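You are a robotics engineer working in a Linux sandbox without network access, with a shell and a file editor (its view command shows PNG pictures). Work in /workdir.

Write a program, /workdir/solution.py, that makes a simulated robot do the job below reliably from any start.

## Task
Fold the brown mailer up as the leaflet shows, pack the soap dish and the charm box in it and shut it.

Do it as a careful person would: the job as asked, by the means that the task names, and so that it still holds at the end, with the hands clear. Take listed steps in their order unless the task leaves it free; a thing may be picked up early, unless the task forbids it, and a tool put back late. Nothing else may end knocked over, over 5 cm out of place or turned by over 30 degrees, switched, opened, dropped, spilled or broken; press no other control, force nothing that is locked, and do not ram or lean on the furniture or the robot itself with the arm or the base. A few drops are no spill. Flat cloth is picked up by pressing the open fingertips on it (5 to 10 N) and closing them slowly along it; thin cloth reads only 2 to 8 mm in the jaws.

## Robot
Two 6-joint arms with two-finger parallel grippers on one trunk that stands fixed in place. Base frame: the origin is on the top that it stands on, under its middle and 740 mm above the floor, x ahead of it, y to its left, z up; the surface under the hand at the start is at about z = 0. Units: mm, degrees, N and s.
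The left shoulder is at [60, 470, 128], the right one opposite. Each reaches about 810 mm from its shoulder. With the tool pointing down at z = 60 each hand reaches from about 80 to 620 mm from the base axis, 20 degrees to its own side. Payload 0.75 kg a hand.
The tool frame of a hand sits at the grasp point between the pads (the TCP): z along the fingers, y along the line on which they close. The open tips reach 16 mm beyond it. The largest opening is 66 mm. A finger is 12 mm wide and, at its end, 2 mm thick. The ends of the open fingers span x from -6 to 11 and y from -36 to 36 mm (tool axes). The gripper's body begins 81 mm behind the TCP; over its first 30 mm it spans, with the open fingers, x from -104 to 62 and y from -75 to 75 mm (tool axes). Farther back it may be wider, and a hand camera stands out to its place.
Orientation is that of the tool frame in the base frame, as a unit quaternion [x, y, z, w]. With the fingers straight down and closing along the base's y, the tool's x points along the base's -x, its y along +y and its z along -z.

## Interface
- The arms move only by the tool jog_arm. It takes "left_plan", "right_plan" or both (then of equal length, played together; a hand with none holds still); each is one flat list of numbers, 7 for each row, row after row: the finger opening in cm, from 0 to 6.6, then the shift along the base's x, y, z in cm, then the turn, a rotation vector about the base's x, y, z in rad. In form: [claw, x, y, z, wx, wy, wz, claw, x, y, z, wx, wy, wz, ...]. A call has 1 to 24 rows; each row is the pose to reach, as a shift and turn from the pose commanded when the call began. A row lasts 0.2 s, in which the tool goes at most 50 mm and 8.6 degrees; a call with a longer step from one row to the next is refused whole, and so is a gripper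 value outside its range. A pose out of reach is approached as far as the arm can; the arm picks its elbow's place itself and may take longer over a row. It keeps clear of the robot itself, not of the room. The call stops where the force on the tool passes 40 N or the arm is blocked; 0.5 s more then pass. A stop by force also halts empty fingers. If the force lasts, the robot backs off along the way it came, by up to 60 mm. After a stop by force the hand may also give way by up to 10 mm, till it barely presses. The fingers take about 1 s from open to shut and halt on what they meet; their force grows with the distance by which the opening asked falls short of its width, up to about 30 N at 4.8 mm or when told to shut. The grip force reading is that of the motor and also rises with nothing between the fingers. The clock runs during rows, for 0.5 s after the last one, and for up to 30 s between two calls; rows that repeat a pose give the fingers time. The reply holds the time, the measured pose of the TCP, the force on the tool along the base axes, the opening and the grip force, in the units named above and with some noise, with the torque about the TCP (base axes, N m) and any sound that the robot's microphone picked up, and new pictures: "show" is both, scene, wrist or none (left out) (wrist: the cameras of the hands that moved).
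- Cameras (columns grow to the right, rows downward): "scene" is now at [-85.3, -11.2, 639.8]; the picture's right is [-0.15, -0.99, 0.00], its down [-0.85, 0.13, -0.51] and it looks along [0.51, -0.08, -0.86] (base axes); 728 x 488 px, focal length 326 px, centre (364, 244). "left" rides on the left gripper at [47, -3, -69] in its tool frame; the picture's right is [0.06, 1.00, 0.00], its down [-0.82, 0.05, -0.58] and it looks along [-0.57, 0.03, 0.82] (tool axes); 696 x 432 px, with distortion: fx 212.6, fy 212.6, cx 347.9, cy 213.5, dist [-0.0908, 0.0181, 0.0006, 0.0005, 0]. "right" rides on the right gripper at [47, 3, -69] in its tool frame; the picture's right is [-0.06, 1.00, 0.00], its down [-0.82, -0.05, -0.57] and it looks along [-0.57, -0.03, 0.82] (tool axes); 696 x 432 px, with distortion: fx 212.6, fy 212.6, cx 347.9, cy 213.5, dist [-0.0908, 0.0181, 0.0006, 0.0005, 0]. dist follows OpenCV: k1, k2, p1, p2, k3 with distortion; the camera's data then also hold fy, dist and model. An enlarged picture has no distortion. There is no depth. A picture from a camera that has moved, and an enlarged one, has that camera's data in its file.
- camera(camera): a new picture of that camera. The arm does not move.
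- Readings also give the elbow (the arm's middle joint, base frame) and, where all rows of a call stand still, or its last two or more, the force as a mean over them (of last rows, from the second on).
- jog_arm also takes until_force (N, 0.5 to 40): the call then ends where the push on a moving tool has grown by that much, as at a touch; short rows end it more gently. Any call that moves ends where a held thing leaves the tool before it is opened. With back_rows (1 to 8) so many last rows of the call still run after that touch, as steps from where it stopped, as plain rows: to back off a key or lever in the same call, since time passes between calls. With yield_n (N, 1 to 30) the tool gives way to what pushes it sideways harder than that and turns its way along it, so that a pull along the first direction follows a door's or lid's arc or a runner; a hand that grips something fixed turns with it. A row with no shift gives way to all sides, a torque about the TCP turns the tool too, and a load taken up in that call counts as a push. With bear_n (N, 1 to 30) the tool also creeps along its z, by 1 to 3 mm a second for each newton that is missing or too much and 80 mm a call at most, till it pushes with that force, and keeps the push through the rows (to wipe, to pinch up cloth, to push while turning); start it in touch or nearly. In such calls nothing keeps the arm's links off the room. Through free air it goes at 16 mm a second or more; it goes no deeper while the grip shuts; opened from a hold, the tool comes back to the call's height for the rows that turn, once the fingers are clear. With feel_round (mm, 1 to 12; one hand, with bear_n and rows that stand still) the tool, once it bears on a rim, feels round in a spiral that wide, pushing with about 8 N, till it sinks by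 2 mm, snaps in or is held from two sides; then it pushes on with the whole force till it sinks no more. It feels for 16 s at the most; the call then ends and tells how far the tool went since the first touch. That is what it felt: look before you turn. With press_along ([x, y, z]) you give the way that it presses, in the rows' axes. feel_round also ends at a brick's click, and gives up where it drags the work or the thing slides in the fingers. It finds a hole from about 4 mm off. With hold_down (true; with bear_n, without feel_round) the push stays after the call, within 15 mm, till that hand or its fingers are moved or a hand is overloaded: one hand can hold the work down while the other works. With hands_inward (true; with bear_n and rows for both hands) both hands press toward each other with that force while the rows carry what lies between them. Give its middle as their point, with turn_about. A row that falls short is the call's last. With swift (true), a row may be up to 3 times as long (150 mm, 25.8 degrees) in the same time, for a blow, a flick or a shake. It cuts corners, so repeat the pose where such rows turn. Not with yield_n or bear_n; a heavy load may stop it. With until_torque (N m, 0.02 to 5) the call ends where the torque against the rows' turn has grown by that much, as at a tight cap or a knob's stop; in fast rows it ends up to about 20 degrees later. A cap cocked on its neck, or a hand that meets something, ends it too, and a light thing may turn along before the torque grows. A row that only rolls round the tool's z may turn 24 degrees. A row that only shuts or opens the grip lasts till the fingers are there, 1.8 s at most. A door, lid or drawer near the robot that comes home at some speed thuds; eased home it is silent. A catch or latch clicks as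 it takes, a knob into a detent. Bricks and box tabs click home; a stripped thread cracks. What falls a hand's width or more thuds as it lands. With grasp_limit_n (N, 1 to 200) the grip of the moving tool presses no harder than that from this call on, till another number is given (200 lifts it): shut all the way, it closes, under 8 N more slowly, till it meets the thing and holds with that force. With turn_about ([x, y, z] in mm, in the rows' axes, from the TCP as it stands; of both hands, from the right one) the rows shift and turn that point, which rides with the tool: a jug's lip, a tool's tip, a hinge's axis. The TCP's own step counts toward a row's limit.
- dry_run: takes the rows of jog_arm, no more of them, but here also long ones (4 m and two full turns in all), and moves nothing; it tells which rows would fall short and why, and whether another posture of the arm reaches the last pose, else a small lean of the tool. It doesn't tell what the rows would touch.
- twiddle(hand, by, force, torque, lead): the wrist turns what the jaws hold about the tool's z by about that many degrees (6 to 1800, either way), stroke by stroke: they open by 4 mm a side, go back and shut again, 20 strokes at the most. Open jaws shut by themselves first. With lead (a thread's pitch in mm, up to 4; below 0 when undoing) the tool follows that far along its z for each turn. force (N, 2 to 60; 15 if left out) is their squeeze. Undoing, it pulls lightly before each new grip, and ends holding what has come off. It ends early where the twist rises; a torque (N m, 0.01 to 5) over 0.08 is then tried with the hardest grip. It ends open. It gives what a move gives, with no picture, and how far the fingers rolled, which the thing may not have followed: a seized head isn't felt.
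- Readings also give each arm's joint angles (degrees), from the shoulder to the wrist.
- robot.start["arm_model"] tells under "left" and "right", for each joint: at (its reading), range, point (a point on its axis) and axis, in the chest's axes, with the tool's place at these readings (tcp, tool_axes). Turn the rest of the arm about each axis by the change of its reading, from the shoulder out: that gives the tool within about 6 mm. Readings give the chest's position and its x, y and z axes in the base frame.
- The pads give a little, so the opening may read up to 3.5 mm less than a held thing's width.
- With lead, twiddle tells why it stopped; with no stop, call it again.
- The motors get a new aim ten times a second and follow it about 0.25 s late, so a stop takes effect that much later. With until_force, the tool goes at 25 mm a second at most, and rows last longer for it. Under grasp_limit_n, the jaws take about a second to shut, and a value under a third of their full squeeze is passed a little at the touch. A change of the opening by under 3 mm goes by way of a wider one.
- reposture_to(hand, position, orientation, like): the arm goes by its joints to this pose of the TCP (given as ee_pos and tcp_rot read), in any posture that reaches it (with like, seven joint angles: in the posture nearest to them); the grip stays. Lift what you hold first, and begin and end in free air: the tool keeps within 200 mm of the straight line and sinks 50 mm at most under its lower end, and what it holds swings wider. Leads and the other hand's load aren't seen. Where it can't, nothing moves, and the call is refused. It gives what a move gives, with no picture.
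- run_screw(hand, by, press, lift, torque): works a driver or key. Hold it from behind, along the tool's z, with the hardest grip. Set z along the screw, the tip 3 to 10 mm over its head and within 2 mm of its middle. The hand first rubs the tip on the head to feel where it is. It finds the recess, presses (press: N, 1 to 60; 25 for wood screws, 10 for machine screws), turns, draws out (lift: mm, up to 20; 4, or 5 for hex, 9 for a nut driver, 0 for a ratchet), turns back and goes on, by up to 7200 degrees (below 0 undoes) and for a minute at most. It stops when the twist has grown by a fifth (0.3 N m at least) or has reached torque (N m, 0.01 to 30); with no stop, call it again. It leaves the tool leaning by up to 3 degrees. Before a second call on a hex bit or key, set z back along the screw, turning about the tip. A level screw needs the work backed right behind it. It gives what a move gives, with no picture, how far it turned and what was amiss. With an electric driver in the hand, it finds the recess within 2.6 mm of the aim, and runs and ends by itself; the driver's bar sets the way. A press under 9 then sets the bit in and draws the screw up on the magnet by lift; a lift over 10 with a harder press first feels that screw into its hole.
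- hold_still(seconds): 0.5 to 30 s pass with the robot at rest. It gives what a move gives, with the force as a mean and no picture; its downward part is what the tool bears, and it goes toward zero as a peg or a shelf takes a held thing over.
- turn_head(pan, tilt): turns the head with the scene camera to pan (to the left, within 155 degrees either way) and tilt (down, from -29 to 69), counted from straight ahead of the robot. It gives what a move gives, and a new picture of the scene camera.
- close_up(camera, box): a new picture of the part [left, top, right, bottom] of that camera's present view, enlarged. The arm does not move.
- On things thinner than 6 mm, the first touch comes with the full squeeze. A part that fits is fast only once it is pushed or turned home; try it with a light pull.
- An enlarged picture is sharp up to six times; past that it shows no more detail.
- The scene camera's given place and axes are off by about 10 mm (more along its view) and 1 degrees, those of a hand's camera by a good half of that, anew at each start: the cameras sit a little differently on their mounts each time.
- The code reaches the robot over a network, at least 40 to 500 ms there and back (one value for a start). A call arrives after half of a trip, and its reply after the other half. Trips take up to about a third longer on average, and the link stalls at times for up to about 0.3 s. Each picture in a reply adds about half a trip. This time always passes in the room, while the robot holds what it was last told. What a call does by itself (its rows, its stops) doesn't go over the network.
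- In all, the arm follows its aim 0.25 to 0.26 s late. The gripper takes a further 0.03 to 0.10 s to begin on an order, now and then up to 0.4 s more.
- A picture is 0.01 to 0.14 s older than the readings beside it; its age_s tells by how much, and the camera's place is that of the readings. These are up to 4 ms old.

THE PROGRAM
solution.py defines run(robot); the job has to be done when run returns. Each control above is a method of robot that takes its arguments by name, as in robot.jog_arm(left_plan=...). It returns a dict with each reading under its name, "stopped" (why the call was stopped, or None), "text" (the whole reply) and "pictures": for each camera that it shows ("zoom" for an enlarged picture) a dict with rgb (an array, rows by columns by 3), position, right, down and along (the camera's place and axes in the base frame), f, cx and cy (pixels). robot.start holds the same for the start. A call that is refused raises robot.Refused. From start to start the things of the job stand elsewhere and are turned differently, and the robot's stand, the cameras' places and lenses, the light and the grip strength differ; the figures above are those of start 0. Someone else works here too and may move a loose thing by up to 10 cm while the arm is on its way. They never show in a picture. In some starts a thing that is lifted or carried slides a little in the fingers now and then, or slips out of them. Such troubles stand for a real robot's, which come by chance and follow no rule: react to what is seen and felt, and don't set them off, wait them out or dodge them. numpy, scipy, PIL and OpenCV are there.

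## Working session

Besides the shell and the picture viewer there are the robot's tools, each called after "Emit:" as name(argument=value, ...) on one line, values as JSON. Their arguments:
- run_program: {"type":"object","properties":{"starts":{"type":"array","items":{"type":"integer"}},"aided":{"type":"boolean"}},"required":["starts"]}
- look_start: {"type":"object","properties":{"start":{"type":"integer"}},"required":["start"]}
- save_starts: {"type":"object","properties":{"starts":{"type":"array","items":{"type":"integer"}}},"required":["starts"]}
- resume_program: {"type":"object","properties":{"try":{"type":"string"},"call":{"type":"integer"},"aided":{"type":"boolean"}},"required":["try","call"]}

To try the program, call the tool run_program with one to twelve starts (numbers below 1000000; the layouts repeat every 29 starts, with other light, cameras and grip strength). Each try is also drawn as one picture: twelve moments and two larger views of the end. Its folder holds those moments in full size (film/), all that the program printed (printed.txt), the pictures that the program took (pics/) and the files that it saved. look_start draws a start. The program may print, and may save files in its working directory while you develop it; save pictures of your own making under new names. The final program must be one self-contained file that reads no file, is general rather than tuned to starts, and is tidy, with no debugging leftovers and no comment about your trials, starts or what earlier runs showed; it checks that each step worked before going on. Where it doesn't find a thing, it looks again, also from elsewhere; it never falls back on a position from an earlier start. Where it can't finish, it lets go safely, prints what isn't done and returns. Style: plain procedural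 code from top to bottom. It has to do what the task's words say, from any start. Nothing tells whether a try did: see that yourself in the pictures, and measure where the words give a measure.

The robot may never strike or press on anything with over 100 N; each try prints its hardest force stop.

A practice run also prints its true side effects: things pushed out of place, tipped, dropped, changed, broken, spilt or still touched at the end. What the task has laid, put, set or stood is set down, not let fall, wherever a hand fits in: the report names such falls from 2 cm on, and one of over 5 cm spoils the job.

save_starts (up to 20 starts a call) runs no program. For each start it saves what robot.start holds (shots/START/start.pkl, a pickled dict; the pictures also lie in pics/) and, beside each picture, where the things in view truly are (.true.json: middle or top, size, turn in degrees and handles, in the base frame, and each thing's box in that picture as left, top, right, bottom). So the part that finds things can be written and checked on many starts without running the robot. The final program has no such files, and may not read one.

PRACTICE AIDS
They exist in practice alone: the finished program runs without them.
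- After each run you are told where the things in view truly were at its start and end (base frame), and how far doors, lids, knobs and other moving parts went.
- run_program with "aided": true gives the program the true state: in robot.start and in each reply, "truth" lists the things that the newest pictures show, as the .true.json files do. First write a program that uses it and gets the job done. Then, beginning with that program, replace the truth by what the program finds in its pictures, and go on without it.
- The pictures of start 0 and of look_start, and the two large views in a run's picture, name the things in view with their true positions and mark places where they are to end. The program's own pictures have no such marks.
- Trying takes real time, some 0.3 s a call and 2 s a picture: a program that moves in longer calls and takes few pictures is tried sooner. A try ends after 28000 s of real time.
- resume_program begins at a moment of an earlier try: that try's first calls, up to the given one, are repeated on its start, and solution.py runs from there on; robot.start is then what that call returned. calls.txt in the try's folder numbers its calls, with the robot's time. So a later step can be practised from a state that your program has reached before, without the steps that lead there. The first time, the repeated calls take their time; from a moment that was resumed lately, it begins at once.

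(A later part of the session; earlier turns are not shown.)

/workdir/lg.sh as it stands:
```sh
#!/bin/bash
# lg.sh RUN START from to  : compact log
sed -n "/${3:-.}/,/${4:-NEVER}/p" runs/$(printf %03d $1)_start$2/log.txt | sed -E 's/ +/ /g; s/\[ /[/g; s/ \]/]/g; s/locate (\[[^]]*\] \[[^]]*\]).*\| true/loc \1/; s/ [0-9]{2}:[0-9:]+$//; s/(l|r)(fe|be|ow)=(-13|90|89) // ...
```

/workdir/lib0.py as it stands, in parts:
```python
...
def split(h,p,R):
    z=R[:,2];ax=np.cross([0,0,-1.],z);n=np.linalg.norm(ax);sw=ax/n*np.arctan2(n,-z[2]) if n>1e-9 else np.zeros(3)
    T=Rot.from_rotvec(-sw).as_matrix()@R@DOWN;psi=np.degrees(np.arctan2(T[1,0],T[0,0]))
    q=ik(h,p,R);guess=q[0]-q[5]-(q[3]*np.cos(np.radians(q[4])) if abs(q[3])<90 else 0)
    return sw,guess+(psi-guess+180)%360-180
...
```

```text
truly, at the end (base frame, mm): brown mailer middle [239.0, 0.0, 2.0], turned 92.0 degrees; brown mailer left wall top middle [242.0, -86.0, 61.0], turned to 85.3 degrees (shut 90.0, open 0.0); brown mailer right wall top middle [236.0, 85.0, 61.0], turned to 86.1 degrees (shut 90.0, open 0.0); brown mailer left outer wall middle [242.0, -89.0, 31.0], turned to 89.5 degrees (shut 90.0, open 0.0); brown mailer right front ear middle [267.0, 86.0, 30.0], turned to 89.5 degrees (shut 90.0, open 0.0); brown mailer left inner wall middle [242.0, -82.0, 32.0], turned to 94.0 degrees (shut 90.0, open 0.0); brown mailer right outer wall middle [236.0, 88.0, 31.0], turned to 89.5 degrees (shut 90.0, open 0.0); brown mailer left lid wing middle [238.0, -75.0, 37.0], turned to 97.4 degrees (shut 90.0, open 0.0); brown mailer right inner wall middle [236.0, 81.0, 32.0], turned to 93.1 degrees (shut 90.0, open 0.0); brown mailer right lid wing middle [232.0, 73.0, 37.0], turned to 98.6 degrees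 (shut 90.0, open 0.0); brown mailer lid middle [235.0, -1.0, 58.0], turned to 94.5 degrees (shut 90.0, open 0.0); brown mailer front wall middle [295.0, 2.0, 31.0], turned to 89.8 degrees (shut 90.0, open 0.0); brown mailer tuck flap middle [291.0, 1.0, 30.0], turned to 84.7 degrees (shut 90.0, open 0.0); brown mailer back wall middle [181.0, -3.0, 31.0], turned to 87.9 degrees (shut 90.0, open 0.0)
truly, parts that move: brown mailer left front ear turns from 90 (shut) to 0 (open) degrees: -0 at the start, -27.3 to 153.6 on the way, 89.5 at the end; brown mailer left wall top turns from 90 (shut) to 0 (open) degrees: 0 at the start, 0 to 92 on the way, 85.3 at the end; brown mailer left inner wall turns from 90 (shut) to 0 (open) degrees: 0 at the start, 0 to 110.5 on the way, 94 at the end; brown mailer left outer wall turns from 90 (shut) to 0 (open) degrees: -0 at the start, -0 to 90.4 on the way, 89.5 at the end; brown mailer left back ear turns from 90 (shut) to 0 (open) degrees: 0 at the start, -27.3 to 147.5 on the way, 89.5 at the end; brown mailer right front ear turns from 90 (shut) to 0 (open) degrees: -0 at the start, -27.3 to 151.4 on the way, 89.5 at the end; brown mailer front wall turns from 90 (shut) to 0 (open) degrees: 0 at the start, 0 to 148 on the way, 89.8 at the end; brown mailer right outer wall turns from 90 (shut) to 0 (open) degrees: -0 at the start, -0.1 to 90.5 on the way, 89.5 at the end
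The mailer is folded, packed and shut.

start 79: the program ran to its end; ended at 848 s after 468 calls; force stops 0; side effects: none; picture: runs/103_start79/film.png
truly, at the start (base frame, mm): brown mailer middle [184.0, -60.0, 2.0], turned 93.0 degrees; soap dish middle [159.0, 315.0, 9.0], turned -133.0 degrees; brown mailer inside top [180.0, -60.0, 3.0], turned 93.0 degrees; charm box middle [254.0, -395.0, 9.0], turned 120.0 degrees; brown mailer right front ear middle [263.0, 54.0, 2.0], turned to -0.0 degrees (shut 90.0, open 0.0); brown mailer front wall middle [270.0, -56.0, 2.0], turned to 0.0 degrees (shut 90.0, open 0.0); brown mailer right outer wall middle [178.0, 58.0, 2.0], turned to -0.0 degrees (shut 90.0, open 0.0); brown mailer right wall top middle [176.0, 90.0, 2.0], turned to 0.0 degrees (shut 90.0, open 0.0); brown mailer right inner wall middle [175.0, 123.0, 2.0], turned to 0.0 degrees (shut 90.0, open 0.0); brown mailer left front ear middle [275.0, -165.0, 2.0], turned to -0.0 degrees (shut 90.0, open 0.0); brown mailer left inner wall middle [194.0, -243.0, 2.0], turned to 0.0 degrees (shut 90.0, open 0.0); brown mailer left wall top middle [192.0, -211.0, 2.0], turned to 0.0 degrees (shut 90.0, open 0.0); brown mailer left outer wall middle [191.0, -178.0, 2.0], turned to -0.0 degrees (shut 90.0, open 0.0); brown mailer right back ear middle [94.0, 45.0, 2.0], turned to 0.0 degrees (shut 90.0, open 0.0); brown mailer back wall middle [98.0, -65.0, 2.0], turned to -0.0 degrees (shut 90.0, open 0.0); brown mailer left back ear middle [106.0, -174.0, 2.0], turned to 0.0 degrees (shut 90.0, open 0.0)
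truly, at the end (base frame, mm): brown mailer middle [218.0, 4.0, 2.0], turned 88.0 degrees; brown mailer left wall top middle [216.0, -81.0, 61.0], turned to 85.3 degrees (shut 90.0, open 0.0); brown mailer right wall top middle [220.0, 89.0, 61.0], turned to 85.3 degrees (shut 90.0, open 0.0); brown mailer left front ear middle [248.0, -82.0, 30.0], turned to 89.5 degrees (shut 90.0, open 0.0); brown mailer right front ear middle [252.0, 88.0, 30.0], turned to 89.5 degrees (shut 90.0, open 0.0); brown mailer left outer wall middle [216.0, -85.0, 31.0], turned to 89.5 degrees (shut 90.0, open 0.0); brown mailer right outer wall middle [221.0, 93.0, 31.0], turned to 89.5 degrees (shut 90.0, open 0.0); brown mailer left inner wall middle [216.0, -77.0, 32.0], turned to 94.0 degrees (shut 90.0, open 0.0); brown mailer right inner wall middle [220.0, 85.0, 32.0], turned to 93.9 degrees (shut 90.0, open 0.0); brown mailer left lid wing middle [213.0, -70.0, 37.0], turned to 98.1 degrees (shut 90.0, open 0.0); brown mailer right lid wing middle [217.0, 79.0, 37.0], turned to 95.9 degrees (shut 90.0, open 0.0); brown mailer lid middle [215.0, 4.0, 58.0], turned to 93.4 degrees (shut 90.0, open 0.0); brown mailer front wall middle [275.0, 2.0, 31.0], turned to 89.2 degrees (shut 90.0, open 0.0); brown mailer tuck flap middle [271.0, 3.0, 30.0], turned to 85.9 degrees (shut 90.0, open 0.0); brown mailer back wall middle [161.0, 6.0, 31.0], turned to 89.0 degrees (shut 90.0, open 0.0)
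truly, parts that move: brown mailer right front ear turns from 90 (shut) to 0 (open) degrees: -0 at the start, -33.7 to 149.9 on the way, 89.5 at the end; brown mailer front wall turns from 90 (shut) to 0 (open) degrees: 0 at the start, 0 to 150 on the way, 89.2 at the end; brown mailer right outer wall turns from 90 (shut) to 0 (open) degrees: -0 at the start, -0 to 90.5 on the way, 89.5 at the end; brown mailer right wall top turns from 90 (shut) to 0 (open) degrees: 0 at the start, 0 to 98 on the way, 85.3 at the end; brown mailer right inner wall turns from 90 (shut) to 0 (open) degrees: 0 at the start, 0 to 108.7 on the way, 93.9 at the end; brown mailer left front ear turns from 90 (shut) to 0 (open) degrees: -0 at the start, -33.7 to 153.3 on the way, 89.5 at the end; brown mailer left inner wall turns from 90 (shut) to 0 (open) degrees: 0 at the start, 0 to 109.4 on the way, 94 at the end; brown mailer left wall top turns from 90 (shut) to 0 (open) degrees: 0 at the start, 0 to 91.8 on the way, 85.3 at the end
The mailer is folded, packed and shut.

start 51: the program ran to its end; ended at 860 s after 471 calls; force stops 0; side effects: none; picture: runs/103_start51/film.png
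truly, at the start (base frame, mm): brown mailer middle [238.0, -16.0, 2.0], turned 79.0 degrees; soap dish middle [270.0, 337.0, 9.0], turned 162.0 degrees; brown mailer inside top [234.0, -15.0, 3.0], turned 79.0 degrees; charm box middle [94.0, -293.0, 9.0], turned 88.0 degrees; brown mailer left front ear middle [300.0, -141.0, 2.0], turned to -0.0 degrees (shut 90.0, open 0.0); brown mailer right front ear middle [343.0, 75.0, 2.0], turned to -0.0 degrees (shut 90.0, open 0.0); brown mailer right wall top middle [268.0, 132.0, 2.0], turned to 0.0 degrees (shut 90.0, open 0.0); brown mailer right inner wall middle [274.0, 163.0, 2.0], turned to 0.0 degrees (shut 90.0, open 0.0); brown mailer right outer wall middle [262.0, 99.0, 2.0], turned to -0.0 degrees (shut 90.0, open 0.0); brown mailer left outer wall middle [215.0, -132.0, 2.0], turned to -0.0 degrees (shut 90.0, open 0.0); brown mailer left wall top middle [209.0, -164.0, 2.0], turned to 0.0 degrees (shut 90.0, open 0.0); brown mailer front wall middle [322.0, -33.0, 2.0], turned to 0.0 degrees (shut 90.0, open 0.0); brown mailer left inner wall middle [202.0, -196.0, 2.0], turned to 0.0 degrees (shut 90.0, open 0.0); brown mailer right back ear middle [177.0, 108.0, 2.0], turned to 0.0 degrees (shut 90.0, open 0.0); brown mailer left back ear middle [134.0, -107.0, 2.0], turned to 0.0 degrees (shut 90.0, open 0.0); brown mailer back wall middle [154.0, 1.0, 2.0], turned to -0.0 degrees (shut 90.0, open 0.0)
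truly, at the end (base frame, mm): brown mailer middle [238.0, -1.0, 2.0], turned 91.0 degrees; brown mailer left wall top middle [239.0, -86.0, 61.0], turned to 84.1 degrees (shut 90.0, open 0.0); brown mailer right wall top middle [237.0, 84.0, 61.0], turned to 85.7 degrees (shut 90.0, open 0.0); brown mailer left front ear middle [271.0, -86.0, 30.0], turned to 89.5 degrees (shut 90.0, open 0.0); brown mailer right front ear middle [269.0, 85.0, 30.0], turned to 89.5 degrees (shut 90.0, open 0.0); brown mailer left outer wall middle [240.0, -89.0, 31.0], turned to 89.5 degrees (shut 90.0, open 0.0); brown mailer right outer wall middle [237.0, 88.0, 31.0], turned to 89.5 degrees (shut 90.0, open 0.0); brown mailer left inner wall middle [239.0, -82.0, 32.0], turned to 95.2 degrees (shut 90.0, open 0.0); brown mailer right inner wall middle [237.0, 81.0, 32.0], turned to 93.5 degrees (shut 90.0, open 0.0); brown mailer right lid wing middle [233.0, 74.0, 37.0], turned to 96.4 degrees (shut 90.0, open 0.0); brown mailer left lid wing middle [235.0, -74.0, 37.0], turned to 99.3 degrees (shut 90.0, open 0.0); brown mailer lid middle [234.0, -1.0, 58.0], turned to 95.2 degrees (shut 90.0, open 0.0); brown mailer front wall middle [295.0, 0.0, 31.0], turned to 89.5 degrees (shut 90.0, open 0.0); brown mailer tuck flap middle [290.0, 0.0, 30.0], turned to 83.9 degrees (shut 90.0, open 0.0); brown mailer back wall middle [181.0, -2.0, 31.0], turned to 87.2 degrees (shut 90.0, open 0.0)
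truly, parts that move: brown mailer left front ear turns from 90 (shut) to 0 (open) degrees: -0 at the start, -30.6 to 149.6 on the way, 89.5 at the end; brown mailer right front ear turns from 90 (shut) to 0 (open) degrees: -0 at the start, -30.6 to 155.8 on the way, 89.5 at the end; brown mailer right wall top turns from 90 (shut) to 0 (open) degrees: 0 at the start, 0 to 98.1 on the way, 85.7 at the end; brown mailer right inner wall turns from 90 (shut) to 0 (open) degrees: 0 at the start, 0 to 109.8 on the way, 93.5 at the end; brown mailer right outer wall turns from 90 (shut) to 0 (open) degrees: -0 at the start, -0 to 90.5 on the way, 89.5 at the end; brown mailer left outer wall turns from 90 (shut) to 0 (open) degrees: -0 at the start, -0.1 to 90.4 on the way, 89.5 at the end; brown mailer left wall top turns from 90 (shut) to 0 (open) degrees: 0 at the start, 0 to 91.1 on the way, 84.1 at the end; brown mailer front wall turns from 90 (shut) to 0 (open) degrees: 0 at the start, 0 to 149.3 on the way, 89.5 at the end
The mailer is folded, packed and shut.

start 52: the program ran to its end; ended at 697 s after 395 calls; force stops 0; side effects: none; picture: runs/103_start52/film.png
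truly, at the start (base frame, mm): brown mailer middle [154.0, -5.0, 2.0], turned 57.0 degrees; soap dish middle [92.0, 311.0, 9.0], turned -127.0 degrees; brown mailer inside top [151.0, -3.0, 3.0], turned 57.0 degrees; charm box middle [278.0, -180.0, 9.0], turned 166.0 degrees; brown mailer right inner wall middle [253.0, 149.0, 2.0], turned to 0.0 degrees (shut 90.0, open 0.0); brown mailer front wall middle [226.0, -51.0, 2.0], turned to 0.0 degrees (shut 90.0, open 0.0); brown mailer right wall top middle [236.0, 122.0, 2.0], turned to 0.0 degrees (shut 90.0, open 0.0); brown mailer right front ear middle [285.0, 41.0, 2.0], turned to -0.0 degrees (shut 90.0, open 0.0); brown mailer right outer wall middle [218.0, 94.0, 2.0], turned to -0.0 degrees (shut 90.0, open 0.0); brown mailer left front ear middle [165.0, -143.0, 2.0], turned to -0.0 degrees (shut 90.0, open 0.0); brown mailer right back ear middle [143.0, 133.0, 2.0], turned to 0.0 degrees (shut 90.0, open 0.0); brown mailer left outer wall middle [90.0, -104.0, 2.0], turned to -0.0 degrees (shut 90.0, open 0.0); brown mailer left wall top middle [72.0, -132.0, 2.0], turned to 0.0 degrees (shut 90.0, open 0.0); brown mailer right lid wing middle [64.0, 171.0, 2.0], turned to 0.0 degrees (shut 90.0, open 0.0); brown mailer back wall middle [82.0, 42.0, 2.0], turned to -0.0 degrees (shut 90.0, open 0.0); brown mailer left inner wall middle [55.0, -159.0, 2.0], turned to 0.0 degrees (shut 90.0, open 0.0)
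truly, at the end (base frame, mm): brown mailer middle [247.0, -287.0, 16.0], turned 94.0 degrees; soap dish middle [218.0, -32.0, 9.0], turned 4.0 degrees; brown mailer inside top [243.0, -287.0, 17.0], turned 94.0 degrees; charm box middle [252.0, -352.0, 9.0], turned 139.0 degrees; brown mailer left lid wing middle [203.0, -370.0, 143.0], turned to 2.1 degrees (shut 90.0, open 0.0); brown mailer left wall top middle [252.0, -361.0, 88.0], turned to 84.4 degrees (shut 90.0, open 0.0); brown mailer right lid wing middle [190.0, -175.0, 111.0], turned to 2.8 degrees (shut 90.0, open 0.0); brown mailer right wall top middle [240.0, -194.0, 61.0], turned to 84.8 degrees (shut 90.0, open 0.0); brown mailer left outer wall middle [252.0, -369.0, 59.0], turned to 89.5 degrees (shut 90.0, open 0.0); brown mailer left inner wall middle [252.0, -362.0, 59.0], turned to 94.8 degrees (shut 90.0, open 0.0); brown mailer right outer wall middle [241.0, -195.0, 31.0], turned to 89.5 degrees (shut 90.0, open 0.0); brown mailer tuck flap middle [208.0, -259.0, 204.0], turned to -10.0 degrees (shut 90.0, open 0.0); brown mailer right inner wall middle [241.0, -202.0, 33.0], turned to 94.5 degrees (shut 90.0, open 0.0); brown mailer left back ear middle [217.0, -368.0, 60.0], turned to 89.8 degrees (shut 90.0, open 0.0); brown mailer front wall middle [303.0, -279.0, 44.0], turned to 89.2 degrees (shut 90.0, open 0.0); brown mailer lid middle [195.0, -273.0, 126.0], turned to 20.0 degrees (shut 90.0, open 0.0)
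truly, parts that move: brown mailer right inner wall turns from 90 (shut) to 0 (open) degrees: 0 at the start, 0 to 111 on the way, 94.5 at the end; brown mailer front wall turns from 90 (shut) to 0 (open) degrees: 0 at the start, 0 to 150.2 on the way, 89.2 at the end; brown mailer right wall top turns from 90 (shut) to 0 (open) degrees: 0 at the start, 0 to 97.7 on the way, 84.8 at the end; brown mailer right front ear turns from 90 (shut) to 0 (open) degrees: -0 at the start, -34.6 to 153.9 on the way, 89.5 at the end; brown mailer right outer wall turns from 90 (shut) to 0 (open) degrees: -0 at the start, -0.1 to 90.4 on the way, 89.5 at the end; brown mailer left front ear turns from 90 (shut) to 0 (open) degrees: -0 at the start, -34.6 to 150.5 on the way, 89.5 at the end; brown mailer right back ear turns from 90 (shut) to 0 (open) degrees: 0 at the start, -19.1 to 151.6 on the way, 89.8 at the end; brown mailer left outer wall turns from 90 (shut) to 0 (open) degrees: -0 at the start, -0 to 90.4 on the way, 89.5 at the end
The job is not done: the mailer was lost from sight.

start 54: the program ran to its end; ended at 878 s after 455 calls; force stops 0; side effects: none; picture: runs/103_start54/film.png
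truly, at the start (base frame, mm): brown mailer middle [168.0, 59.0, 2.0], turned 103.0 degrees; soap dish middle [276.0, 314.0, 9.0], turned -45.0 degrees; brown mailer inside top [164.0, 58.0, 3.0], turned 103.0 degrees; charm box middle [253.0, -292.0, 9.0], turned 150.0 degrees; brown mailer right front ear middle [226.0, 185.0, 2.0], turned to -0.0 degrees (shut 90.0, open 0.0); brown mailer front wall middle [251.0, 78.0, 2.0], turned to 0.0 degrees (shut 90.0, open 0.0); brown mailer left front ear middle [275.0, -29.0, 2.0], turned to -0.0 degrees (shut 90.0, open 0.0); brown mailer left wall top middle [202.0, -88.0, 2.0], turned to 0.0 degrees (shut 90.0, open 0.0); brown mailer left inner wall middle [209.0, -119.0, 2.0], turned to 0.0 degrees (shut 90.0, open 0.0); brown mailer left outer wall middle [194.0, -56.0, 2.0], turned to -0.0 degrees (shut 90.0, open 0.0); brown mailer right outer wall middle [141.0, 174.0, 2.0], turned to -0.0 degrees (shut 90.0, open 0.0); brown mailer right wall top middle [134.0, 206.0, 2.0], turned to 0.0 degrees (shut 90.0, open 0.0); brown mailer right inner wall middle [127.0, 238.0, 2.0], turned to 0.0 degrees (shut 90.0, open 0.0); brown mailer left back ear middle [110.0, -67.0, 2.0], turned to 0.0 degrees (shut 90.0, open 0.0); brown mailer back wall middle [84.0, 40.0, 2.0], turned to -0.0 degrees (shut 90.0, open 0.0); brown mailer right back ear middle [61.0, 147.0, 2.0], turned to 0.0 degrees (shut 90.0, open 0.0)
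truly, at the end (base frame, mm): brown mailer middle [237.0, -12.0, 2.0], turned 90.0 degrees; brown mailer left wall top middle [237.0, -98.0, 61.0], turned to 86.9 degrees (shut 90.0, open 0.0); brown mailer right wall top middle [238.0, 73.0, 61.0], turned to 86.1 degrees (shut 90.0, open 0.0); brown mailer left outer wall middle [237.0, -101.0, 31.0], turned to 89.5 degrees (shut 90.0, open 0.0); brown mailer right outer wall middle [238.0, 76.0, 31.0], turned to 89.5 degrees (shut 90.0, open 0.0); brown mailer left inner wall middle [237.0, -94.0, 32.0], turned to 92.4 degrees (shut 90.0, open 0.0); brown mailer left lid wing middle [235.0, -86.0, 37.0], turned to 99.0 degrees (shut 90.0, open 0.0); brown mailer right inner wall middle [238.0, 69.0, 32.0], turned to 93.2 degrees (shut 90.0, open 0.0); brown mailer right lid wing middle [236.0, 61.0, 37.0], turned to 99.2 degrees (shut 90.0, open 0.0); brown mailer lid middle [236.0, -12.0, 58.0], turned to 92.4 degrees (shut 90.0, open 0.0); brown mailer front wall middle [294.0, -13.0, 31.0], turned to 90.3 degrees (shut 90.0, open 0.0); brown mailer tuck flap middle [291.0, -13.0, 30.0], turned to 87.1 degrees (shut 90.0, open 0.0); brown mailer back wall middle [181.0, -12.0, 31.0], turned to 90.1 degrees (shut 90.0, open 0.0)
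truly, parts that move: brown mailer right front ear turns from 90 (shut) to 0 (open) degrees: -0 at the start, -33.8 to 152 on the way, 89.5 at the end; brown mailer front wall turns from 90 (shut) to 0 (open) degrees: 0 at the start, 0 to 150 on the way, 90.3 at the end; brown mailer left front ear turns from 90 (shut) to 0 (open) degrees: -0 at the start, -33.8 to 150.9 on the way, 89.5 at the end; brown mailer left wall top turns from 90 (shut) to 0 (open) degrees: 0 at the start, 0 to 94.1 on the way, 86.9 at the end; brown mailer left inner wall turns from 90 (shut) to 0 (open) degrees: 0 at the start, 0 to 107.2 on the way, 92.4 at the end; brown mailer left outer wall turns from 90 (shut) to 0 (open) degrees: -0 at the start, -0.1 to 90.4 on the way, 89.5 at the end; brown mailer right outer wall turns from 90 (shut) to 0 (open) degrees: -0 at the start, -0.1 to 90.5 on the way, 89.5 at the end; brown mailer right wall top turns from 90 (shut) to 0 (open) degrees: 0 at the start, 0 to 98 on the way, 86.1 at the end
The mailer is folded, packed and shut.

start 56: the program ran to its end; ended at 896 s after 475 calls; force stops 0; side effects: none; picture: runs/103_start56/film.png
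truly, at the start (base frame, mm): brown mailer middle [210.0, -53.0, 2.0], turned 116.0 degrees; soap dish middle [90.0, 328.0, 9.0], turned -17.0 degrees; brown mailer inside top [206.0, -55.0, 3.0], turned 116.0 degrees; charm box middle [195.0, -324.0, 9.0], turned -4.0 degrees; brown mailer right front ear middle [237.0, 83.0, 2.0], turned to -0.0 degrees (shut 90.0, open 0.0); brown mailer front wall middle [287.0, -16.0, 2.0], turned to 0.0 degrees (shut 90.0, open 0.0); brown mailer left inner wall middle [290.0, -218.0, 2.0], turned to 0.0 degrees (shut 90.0, open 0.0); brown mailer left wall top middle [276.0, -189.0, 2.0], turned to 0.0 degrees (shut 90.0, open 0.0); brown mailer left outer wall middle [262.0, -159.0, 2.0], turned to -0.0 degrees (shut 90.0, open 0.0); brown mailer right outer wall middle [158.0, 53.0, 2.0], turned to -0.0 degrees (shut 90.0, open 0.0); brown mailer left front ear middle [334.0, -115.0, 2.0], turned to -0.0 degrees (shut 90.0, open 0.0); brown mailer right wall top middle [143.0, 82.0, 2.0], turned to 0.0 degrees (shut 90.0, open 0.0); brown mailer left back ear middle [182.0, -189.0, 2.0], turned to 0.0 degrees (shut 90.0, open 0.0); brown mailer right inner wall middle [129.0, 111.0, 2.0], turned to 0.0 degrees (shut 90.0, open 0.0); brown mailer left lid wing middle [99.0, -217.0, 2.0], turned to 0.0 degrees (shut 90.0, open 0.0); brown mailer back wall middle [132.0, -91.0, 2.0], turned to -0.0 degrees (shut 90.0, open 0.0)
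truly, at the end (base frame, mm): brown mailer middle [225.0, 4.0, 2.0], turned 88.0 degrees; brown mailer right wall top middle [227.0, 89.0, 61.0], turned to 85.9 degrees (shut 90.0, open 0.0); brown mailer left wall top middle [222.0, -81.0, 61.0], turned to 84.3 degrees (shut 90.0, open 0.0); brown mailer right front ear middle [259.0, 88.0, 30.0], turned to 89.5 degrees (shut 90.0, open 0.0); brown mailer left front ear middle [255.0, -82.0, 30.0], turned to 89.5 degrees (shut 90.0, open 0.0); brown mailer right outer wall middle [227.0, 93.0, 31.0], turned to 89.5 degrees (shut 90.0, open 0.0); brown mailer left outer wall middle [222.0, -84.0, 31.0], turned to 89.5 degrees (shut 90.0, open 0.0); brown mailer right inner wall middle [227.0, 85.0, 32.0], turned to 93.4 degrees (shut 90.0, open 0.0); brown mailer left inner wall middle [223.0, -77.0, 32.0], turned to 95.0 degrees (shut 90.0, open 0.0); brown mailer right lid wing middle [222.0, 79.0, 37.0], turned to 95.0 degrees (shut 90.0, open 0.0); brown mailer left lid wing middle [218.0, -70.0, 37.0], turned to 98.2 degrees (shut 90.0, open 0.0); brown mailer lid middle [220.0, 4.0, 58.0], turned to 95.1 degrees (shut 90.0, open 0.0); brown mailer front wall middle [282.0, 3.0, 31.0], turned to 89.0 degrees (shut 90.0, open 0.0); brown mailer tuck flap middle [277.0, 3.0, 30.0], turned to 84.0 degrees (shut 90.0, open 0.0); brown mailer back wall middle [167.0, 6.0, 31.0], turned to 87.3 degrees (shut 90.0, open 0.0)
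truly, parts that move: brown mailer right front ear turns from 90 (shut) to 0 (open) degrees: -0 at the start, -33.3 to 155.8 on the way, 89.5 at the end; brown mailer front wall turns from 90 (shut) to 0 (open) degrees: 0 at the start, 0 to 149.8 on the way, 89 at the end; brown mailer left inner wall turns from 90 (shut) to 0 (open) degrees: 0 at the start, 0 to 110.4 on the way, 95 at the end; brown mailer left wall top turns from 90 (shut) to 0 (open) degrees: 0 at the start, 0 to 91.9 on the way, 84.3 at the end; brown mailer left outer wall turns from 90 (shut) to 0 (open) degrees: -0 at the start, -0 to 90.4 on the way, 89.5 at the end; brown mailer right outer wall turns from 90 (shut) to 0 (open) degrees: -0 at the start, -0 to 90.5 on the way, 89.5 at the end; brown mailer left front ear turns from 90 (shut) to 0 (open) degrees: -0 at the start, -33.3 to 152.6 on the way, 89.5 at the end; brown mailer right wall top turns from 90 (shut) to 0 (open) degrees: 0 at the start, 0 to 95.9 on the way, 85.9 at the end
The mailer is folded, packed and shut.

start 57: the program ran to its end; ended at 846 s after 478 calls; force stops 0; side effects: none; picture: runs/103_start57/film.png
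truly, at the start (base frame, mm): brown mailer middle [178.0, -16.0, 2.0], turned 91.0 degrees; soap dish middle [198.0, 345.0, 9.0], turned 22.0 degrees; brown mailer inside top [174.0, -16.0, 3.0], turned 91.0 degrees; charm box middle [119.0, -292.0, 9.0], turned -164.0 degrees; brown mailer left front ear middle [264.0, -124.0, 2.0], turned to -0.0 degrees (shut 90.0, open 0.0); brown mailer front wall middle [264.0, -15.0, 2.0], turned to 0.0 degrees (shut 90.0, open 0.0); brown mailer right front ear middle [261.0, 95.0, 2.0], turned to -0.0 degrees (shut 90.0, open 0.0); brown mailer left outer wall middle [180.0, -134.0, 2.0], turned to -0.0 degrees (shut 90.0, open 0.0); brown mailer left wall top middle [180.0, -167.0, 2.0], turned to 0.0 degrees (shut 90.0, open 0.0); brown mailer left inner wall middle [181.0, -199.0, 2.0], turned to 0.0 degrees (shut 90.0, open 0.0); brown mailer right wall top middle [176.0, 135.0, 2.0], turned to 0.0 degrees (shut 90.0, open 0.0); brown mailer right inner wall middle [175.0, 167.0, 2.0], turned to 0.0 degrees (shut 90.0, open 0.0); brown mailer right outer wall middle [176.0, 102.0, 2.0], turned to -0.0 degrees (shut 90.0, open 0.0); brown mailer left back ear middle [95.0, -127.0, 2.0], turned to 0.0 degrees (shut 90.0, open 0.0); brown mailer right back ear middle [92.0, 93.0, 2.0], turned to 0.0 degrees (shut 90.0, open 0.0); brown mailer back wall middle [92.0, -17.0, 2.0], turned to -0.0 degrees (shut 90.0, open 0.0)
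truly, at the end (base frame, mm): brown mailer middle [239.0, -4.0, 2.0], turned 92.0 degrees; brown mailer left wall top middle [242.0, -89.0, 61.0], turned to 85.6 degrees (shut 90.0, open 0.0); brown mailer right wall top middle [236.0, 81.0, 61.0], turned to 83.3 degrees (shut 90.0, open 0.0); brown mailer left outer wall middle [242.0, -92.0, 31.0], turned to 89.5 degrees (shut 90.0, open 0.0); brown mailer left inner wall middle [242.0, -85.0, 32.0], turned to 93.6 degrees (shut 90.0, open 0.0); brown mailer right outer wall middle [236.0, 84.0, 31.0], turned to 89.6 degrees (shut 90.0, open 0.0); brown mailer left lid wing middle [241.0, -78.0, 37.0], turned to 96.9 degrees (shut 90.0, open 0.0); brown mailer right inner wall middle [236.0, 77.0, 32.0], turned to 96.0 degrees (shut 90.0, open 0.0); brown mailer right lid wing middle [236.0, 69.0, 37.0], turned to 101.7 degrees (shut 90.0, open 0.0); brown mailer lid middle [239.0, -4.0, 58.0], turned to 91.1 degrees (shut 90.0, open 0.0); brown mailer front wall middle [296.0, -2.0, 31.0], turned to 89.1 degrees (shut 90.0, open 0.0); brown mailer tuck flap middle [293.0, -2.0, 30.0], turned to 88.5 degrees (shut 90.0, open 0.0); brown mailer back wall middle [183.0, -6.0, 31.0], turned to 91.3 degrees (shut 90.0, open 0.0)
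truly, parts that move: brown mailer left front ear turns from 90 (shut) to 0 (open) degrees: -0 at the start, -28 to 154.1 on the way, 89.5 at the end; brown mailer front wall turns from 90 (shut) to 0 (open) degrees: 0 at the start, 0 to 148.6 on the way, 89.1 at the end; brown mailer right front ear turns from 90 (shut) to 0 (open) degrees: -0 at the start, -28 to 150.2 on the way, 89.5 at the end; brown mailer left outer wall turns from 90 (shut) to 0 (open) degrees: -0 at the start, -0 to 90.4 on the way, 89.5 at the end; brown mailer left wall top turns from 90 (shut) to 0 (open) degrees: 0 at the start, -0.1 to 90 on the way, 85.6 at the end; brown mailer left inner wall turns from 90 (shut) to 0 (open) degrees: 0 at the start, 0 to 108 on the way, 93.6 at the end; brown mailer right wall top turns from 90 (shut) to 0 (open) degrees: 0 at the start, 0 to 97.8 on the way, 83.3 at the end; brown mailer right inner wall turns from 90 (shut) to 0 (open) degrees: 0 at the start, 0 to 109.8 on the way, 96 at the end
The mailer is folded, packed and shut.
```

```bash
cd /workdir; W=200 ./lg.sh 103 52 "MARK.*fold a side" | grep -v -E "squeezed|seated|rim|rolled|deep|tipped|under|set down|scooped|grip l|grip r| up | free | front | back " | tail -32; for d in runs/103*; do echo $d $(grep "seated" $d/log.txt | sed -E "s/.*'seated', ([0-9])\).*/\1/" | tr '\n' ' ') short $(grep -c "short" $d/log.txt) $(grep HITCH $d/log.txt | cut -c7-60 | tr '\n' ';') $(grep -E "pushed" $d/log.txt | sed -E 's/.*\), (.*)\]$/\1;/' | tail -1); done
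```

```text
MARK 274 fold a side wall t 483.9
 | stopped in row 3 (right hand): the held thing left the tool; the commanded pose is now the measured one
 | stopped in row 2 (right hand): the held thing left the tool; the commanded pose is now the measured one
 loc [224.9 -0.6 91.4] [-1.5 1.8 0.6] [12 1 1] front=91 back=86 outer-1=93 | liw=95 llwg=2 lwt=84 riw=94 rlwg=-2 rwt=85 [(225, -1, 2, 91.0, 0)]
MARK 347 fold a side wall t 622.5
 seen soap dish [93. 312.7 52.6] [94.1 314.1 52.8]
 352 drag l[315.3 124.4 7.] F[3 -1 26]w0 Z=115 fw=89 liw=95 llwg=2 lwt=84 riw=94 rlwg=-2 rwt=85 [(225, -1, 2, 91.0, 0)]
 loc [224.7 -0.2 91.5] [-0.2 0.4 0.1] [12 2 1] front=91 back=85 | fw=89 liw=95 llwg=2 lwt=84 riw=94 rlwg=-2 rwt=85 [(225, -1, 2, 91.0, 0)]
MARK 359 packed t 643.3
 seen soap dish [106.3 261.4 69.] [108.3 262.3 69.4]
 down [-0.5 -0.7 1.2]
 width 55.6
 375 set l[-31.8 5.8 11.5] F[1 -1 7]w56 Z=126 bw=83 fw=89 liw=95 lwt=84 l=20 riw=94 rlwg=3 rwt=85 tf=-10 [(247, -287, 16, 94.0, 9), 256]
 inside {'soap dish': array([-31. , 7.2, 2.2])}
 loc [343.6 -142. 87.4] [119. -141.8 -4.1] [40 89 76] front=99 back=85 | Z=126 bw=83 fw=89 lwt=84 l=20 riw=94 rlwg=3 rwt=85 tf=-10 [(247, -287, 16, 94.0, 9)]
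 loc [423.3 -262.8 84.3] [79.6 -120.8 -3.1] [1 100 100] front=99 back=86 | Z=126 bw=83 fw=89 liw=95 llwg=2 lwt=84 l=20 riw=94 rwt=85 tf=-10 [(247, -287, 16, 94.0, 9)]
 WARN left ['jump'] [-38. 54. 11. -33. 111. -48.] at [293.7 16.9 200.]
 loc [419.3 -360.7 76.4] [-3.9 -97.9 -7.9] [0 75 96] front=94 back=85 | Z=126 fw=89 liw=95 llwg=2 lwt=84 l=20 riw=94 rlwg=3 rwt=85 tf=-10 [(247, -287, 16, 94.0, 9)]
 391 trouble r[123.5 -55.8 230.6] F[-1 3 -1]w0 Z=126 fw=89 liw=95 llwg=2 lwt=84 l=20 riw=94 rlwg=3 rwt=85 tf=-10 [(247, -287, 16, 94.0, 9)]
 WARN right ['limit'] [-16. 23. 49. 25. 125. -1.] at [131.3 -64.8 285.]
 | right hand out of reach, approached as far as the arm can: row 6 (row 6: joint 5 at its end (1 is at the shoulder); short by 7.0 mm and 0.0 degrees)
 394 end r[131.8 -64.2 290.] F[0 4 -2]w22 Z=126 fw=89 liw=95 llwg=2 lwt=84 l=20 riw=94 rlwg=3 rwt=85 tf=-10 [(247, -287, 16, 94.0, 9)]
runs/103_start36 0 2 2 short 0 -24, 34;
runs/103_start38 2 2 short 0 -28, 29;
runs/103_start51 2 0 0 0 2 short 0 -31, 22;
runs/103_start52 0 2 0 0 0 0 0 2 short 1
runs/103_start54 2 2 short 0 -24, 32;
runs/103_start56 2 0 2 short 0 -28, 27;
runs/103_start57 0 2 2 short 0 -28, 25;
runs/103_start69 0 2 2 short 0 -26, 32;
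runs/103_start76 2 0 0 2 short 0 -28, 26;
runs/103_start77 0 0 2 2 short 0 -29, 24;
runs/103_start78 2 0 0 2 short 0 raise_back_wall the wing slipped out; -28, 25;
runs/103_start79 2 2 short 0 -30, 26;
```

```bash
cd /workdir && ls runs/103_start52/film runs/103_start52/pics | tail -42 | tr '\n' ' '; sed -n '360,378p' runs/103_start52/calls.txt | cut -c1-220; cat m.py
```

```text
384_left.json 384_left.png 385_right.json 385_right.png 386_scene.json 386_scene.png 388_left.json 388_left.png 395_scene.json 395_scene.png 396_left.json 396_left.png 397_right.json 397_right.png 398_scene.json 398_scene.png 400_left.json 400_left.png 418_left.json 418_left.png 420_scene.json 420_scene.png 421_left.json 421_left.png 422_right.json 422_right.png 424_scene.json 424_scene.png 425_left.json 425_left.png 426_right.json 426_right.png 428_scene.json 428_scene.png 429_left.json 429_left.png 430_right.json 430_right.png 431_scene.json 431_scene.png 434_scene.json 434_scene.png 360 645.2 s camera
361 648.7 s jog_arm
362 648.8 s camera
363 653.4 s jog_arm
364 655.0 s jog_arm
365 655.8 s jog_arm
366 657.8 s jog_arm
367 658.9 s jog_arm
368 664.3 s jog_arm
369 665.4 s jog_arm
370 668.4 s jog_arm
371 669.4 s jog_arm
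372 671.4 s jog_arm
373 672.5 s jog_arm
374 673.5 s jog_arm
375 675.1 s jog_arm
376 676.8 s jog_arm
377 678.7 s jog_arm
378 680.7 s jog_arm
import sys
from PIL import Image, ImageDraw
def mont(out, files, cols=2, w=None):
    ims=[Image.open(f).convert('RGB') for f in files]
    if w: ims=[i.resize((w,int(i.height*w/i.width)),Image.LANCZOS) for i in ims]
    W=max(i.width for i in ims);H=max(i.height for i in ims)
    rows=(len(ims)+cols-1)//cols
    M=Image.new('RGB',(W*cols,H*rows))
    for k,i in enumerate(ims):
        ImageDraw.Draw(i).text((3,3),'/'.join(files[k].split('/')[-3:]),fill=(255,255,0))
        M.paste(i,((k%cols)*W,(k//cols)*H))
    M.save(out)
if __name__=='__main__':
    mont(sys.argv[1],sys.argv[4:],int(sys.argv[2]),int(sys.argv[3]) or None)
```

```bash
cd /workdir && P=runs/103_start52/pics; python3 m.py v/a.png 3 520 $P/395_scene.png $P/398_scene.png $P/400_left.png $P/418_left.png $P/420_scene.png runs/103_start52/film/10*; ls runs/103_start52/film
```

```text
00_0s.png
01_47s.png
02_96s.png
03_194s.png
04_269s.png
05_322s.png
06_398s.png
07_487s.png
08_626s.png
09_681s.png
10_691s.png
11_697s.png
```

View /workdir/v/a.png

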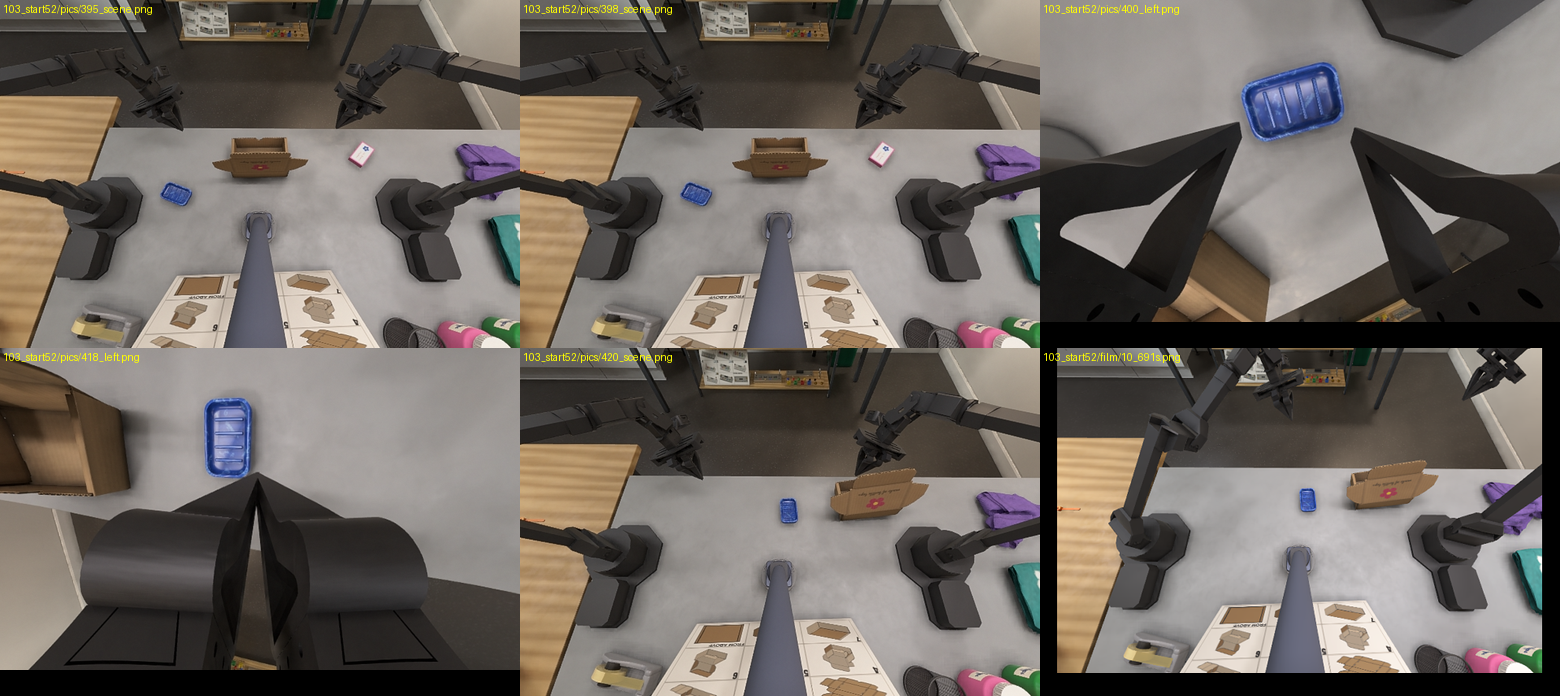

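```bash
cd /workdir && grep -h -B1 " drag " runs/08[89]*/log.txt runs/099*/log.txt runs/103*/log.txt | sed -E 's/ +/ /g; s/w0.*//; s/\] \[.*//' | grep -v "^--" | paste - - | cut -c1-120; for d in runs/089* runs/099* runs/101* runs/103*; do grep -E "^ +loc" $d/log.txt | python3 -c "
import sys,re
for l in sys.stdin:
    m=re.findall(r'\[([^\]]*)\]',l);v=[float(x) for x in m[1].split()]
    if max(abs(v[0]),abs(v[1]))>25: print('$d',m[0],'|',m[1])"; done
```

```text
 seen charm box [ 277.1 -264.8 170.6	 31 drag r[ 143.5 -190.8 19.1] F[ 0 -1 11]
 seen soap dish [268. 230.3 60.7	 32 drag l[291.1 51.8 6. ] F[ 0 2 11]
 seen soap dish [ 94.3 328.1 163. 	 305 drag l[329.6 131.8 6.6] F[ 1 0 18]
 seen charm box [ 123. -291.7 15. 	 31 drag r[274.7 62.7 17.7] F[ 1 -1 13]
 seen soap dish [179.6 260. 10. 	 30 drag l[288.8 137.2 7.3] F[ 1 1 18]
 seen charm box [ 296.4 -231.8 122.1	 31 drag r[ 188.5 -144.6 18.4] F[ 2 -1 9]
 seen soap dish [128. 318.2 34.1	 297 drag l[313.1 107.6 6.1] F[ 1 -1 19]
 seen charm box [ 137.3 -268.6 3.6	 32 drag r[258.2 -92.3 18.9] F[ 1 -2 12]
 seen soap dish [ 55.6 221.4 115.8	 30 drag l[214.9 172.8 8.2] F[ 2 0 19]
 seen charm box [ 137.3 -286.6 18.8	 39 drag r[267.1 -5.3 19. ] F[ 1 0 13]
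 seen charm box [ 276. -267.4 169.9	 31 drag r[ 144.3 -190.4 17.9] F[0 0 8]
 seen soap dish [234.9 223.3 12.5	 31 drag l[248.7 125.7 7.6] F[ 2 1 16]
 seen charm box [ 137.7 -297.5 158.7	 40 drag r[ 222.2 -115.4 18.3] F[ 1 -2 16]
 seen charm box [ 204.9 -272.4 13.6	 37 drag r[299.8 102.7 18.4] F[ 1 0 11]
 seen soap dish [203.8 261.1 60.7	 30 drag l[287.3 122.5 1.2] F[ 0 -1 4]
 seen soap dish [196.9 272.4 68.6	 212 drag l[271.8 39.5 6.7] F[ 2 -1 10]
 seen charm box [186.7 130.1 13.2	 37 drag l[280.9 50.7 18.9] F[ 1 0 10]
 seen charm box [144.7 324.7 35.3	 31 drag l[219.7 147.8 17.4] F[0 1 8]
 seen charm box [248.8 349.6 48.2	 39 drag l[174.8 245.4 17.5] F[1 1 7]
 seen charm box [248.9 349.8 48.1	 47 drag l[174.9 246. 17.4] F[0 1 5]
 seen charm box [248.8 349.6 48.1	 64 drag l[ 35.2 344.3 17.5] F[0 0 6]
 seen charm box [248.9 349.7 48.2	 72 drag l[ 34.5 343.1 17.3] F[1 0 9]
 seen charm box [248.7 349.8 48.3	 80 drag l[ 35.7 343.4 17.4] F[ 0 -1 7]
 seen charm box [248.8 349.6 48.2	 121 drag l[325.1 140. 17.5] F[0 0 6]
 seen soap dish [ 58.3 -318.4 138.6	 446 drag r[325.7 116.7 6.7] F[ 1 -1 21]
 seen soap dish [ 55.7 221.1 115.8	 34 drag l[215.4 172.2 7.9] F[ 4 -2 20]
 seen charm box [ 137.4 -286. 18.7	 43 drag r[265.9 -5.8 18. ] F[ 2 -1 14]
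 seen charm box [187.4 129.5 13.1	 37 drag l[281.5 51.6 18.2] F[1 1 9]
 seen charm box [143.8 324.9 35.5	 31 drag l[220.8 148.4 17.2] F[ 0 2 11]
 seen charm box [248.1 349.1 48.9	 39 drag l[174.2 244.6 17.5] F[1 0 8]
 seen charm box [248.3 349.2 49. 	 47 drag l[174.3 244.8 17.5] F[ 1 -1 7]
 seen charm box [248.6 349. 49.2	 64 drag l[ -0.9 349.3 17.4] F[ 1 1 10]
 seen charm box [248.7 349.1 49.1	 72 drag l[ -0.8 349.3 17.3] F[ 1 0 12]
 seen charm box [248.8 349.5 49. 	 80 drag l[ -0.9 349.8 17.5] F[ 1 -1 10]
 seen charm box [248.8 349.4 49. 	 121 drag l[357.7 5.7 17.5] F[1 1 7]
 seen soap dish [ 62.5 -315.8 138.5	 413 drag r[322. 110.5 5.9] F[ 2 -1 23]
 seen charm box [143.5 324.9 35.7	 31 drag l[220.9 149.2 15.8] F[ 0 -1 2]
 seen soap dish [ 62.7 -316.8 138.5	 449 drag r[322.5 98.7 5.3] F[ 1 -3 15]
 seen charm box [204.1 400. 34.5	 481 drag l[398. -19.1 17.9] F[ 1 0 14]
 seen soap dish [221.7 285.7 100.1	 34 drag l[ 323. -114.1 7.6] F[ 1 1 17]
 seen charm box [ 36.4 -339.3 172.2	 344 drag r[343.9 183.5 17.4] F[0 0 8]
 seen charm box [ 295.4 -233.2 121.7	 35 drag r[ 188.5 -144.8 17.8] F[0 1 9]
 seen soap dish [129.4 318.1 33.7	 305 drag l[319. 89.1 6.6] F[ 2 0 22]
 seen charm box [ 278. -179. 165.2	 35 drag r[ 77.6 -198.3 17.5] F[0 0 9]
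 seen soap dish [ 93. 312.7 52.6	 352 drag l[315.3 124.4 7. ] F[ 3 -1 26]
 seen soap dish [274.4 317.3 135.9	 34 drag l[ 224.1 -164.2 8.1] F[ 1 2 18]
 seen charm box [ 255.9 -289.5 150.2	 43 drag r[362.2 -5.3 18.1] F[ 1 0 10]
 seen soap dish [ 89.1 329.3 164.2	 307 drag l[327.8 128.2 6.7] F[ 2 -2 26]
 seen charm box [ 127.2 -291. 16.2	 35 drag r[274.8 62. 18.3] F[ 2 0 16]
 seen soap dish [199.4 345.8 22.4	 321 drag l[350.9 26.4 5.6] F[ 2 0 14]
 seen soap dish [175.8 262.2 11.3	 34 drag l[289.1 138.3 6.6] F[ 1 0 15]
 seen soap dish [ 83.3 248.3 174.5	 36 drag l[223.5 218.6 7.1] F[ 2 1 21]
 seen soap dish [166.6 312.9 47.2	 302 drag l[312.6 62.6 7. ] F[ 1 1 19]
runs/099_start58 120.9   2.7 192.9 | -28.1   2.7  25.9
runs/099_start58 132.2  -5.4  92.4 | -46.8  -5.7   1.2
runs/099_start58 234.7 -99.7  84.8 | -30.3  18.3  -5.2
runs/099_start58  276.2 -134.1  111.1 |  106.3 -130.8   20.7
runs/099_start58  399.2 -214.3  110.3 | 123.  -80.1  -0.8
runs/099_start58  528.3 -316.3  132.3 |  129.1 -102.1   22. 
runs/101_start58 117.7   5.4 193.4 | -31.7   5.4  26.5
runs/101_start58 207.4 -14.8  93.3 |  27.4 -14.8   3.3
runs/103_start52 281.   -1.9  76.5 | -37.   -1.9 -13.5
runs/103_start52  343.6 -142.    87.4 |  119.  -141.8   -4.1
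runs/103_start52  423.3 -262.8   84.3 |   79.6 -120.8   -3.1
runs/103_start52  419.3 -360.7   76.4 |  -3.9 -97.9  -7.9
```

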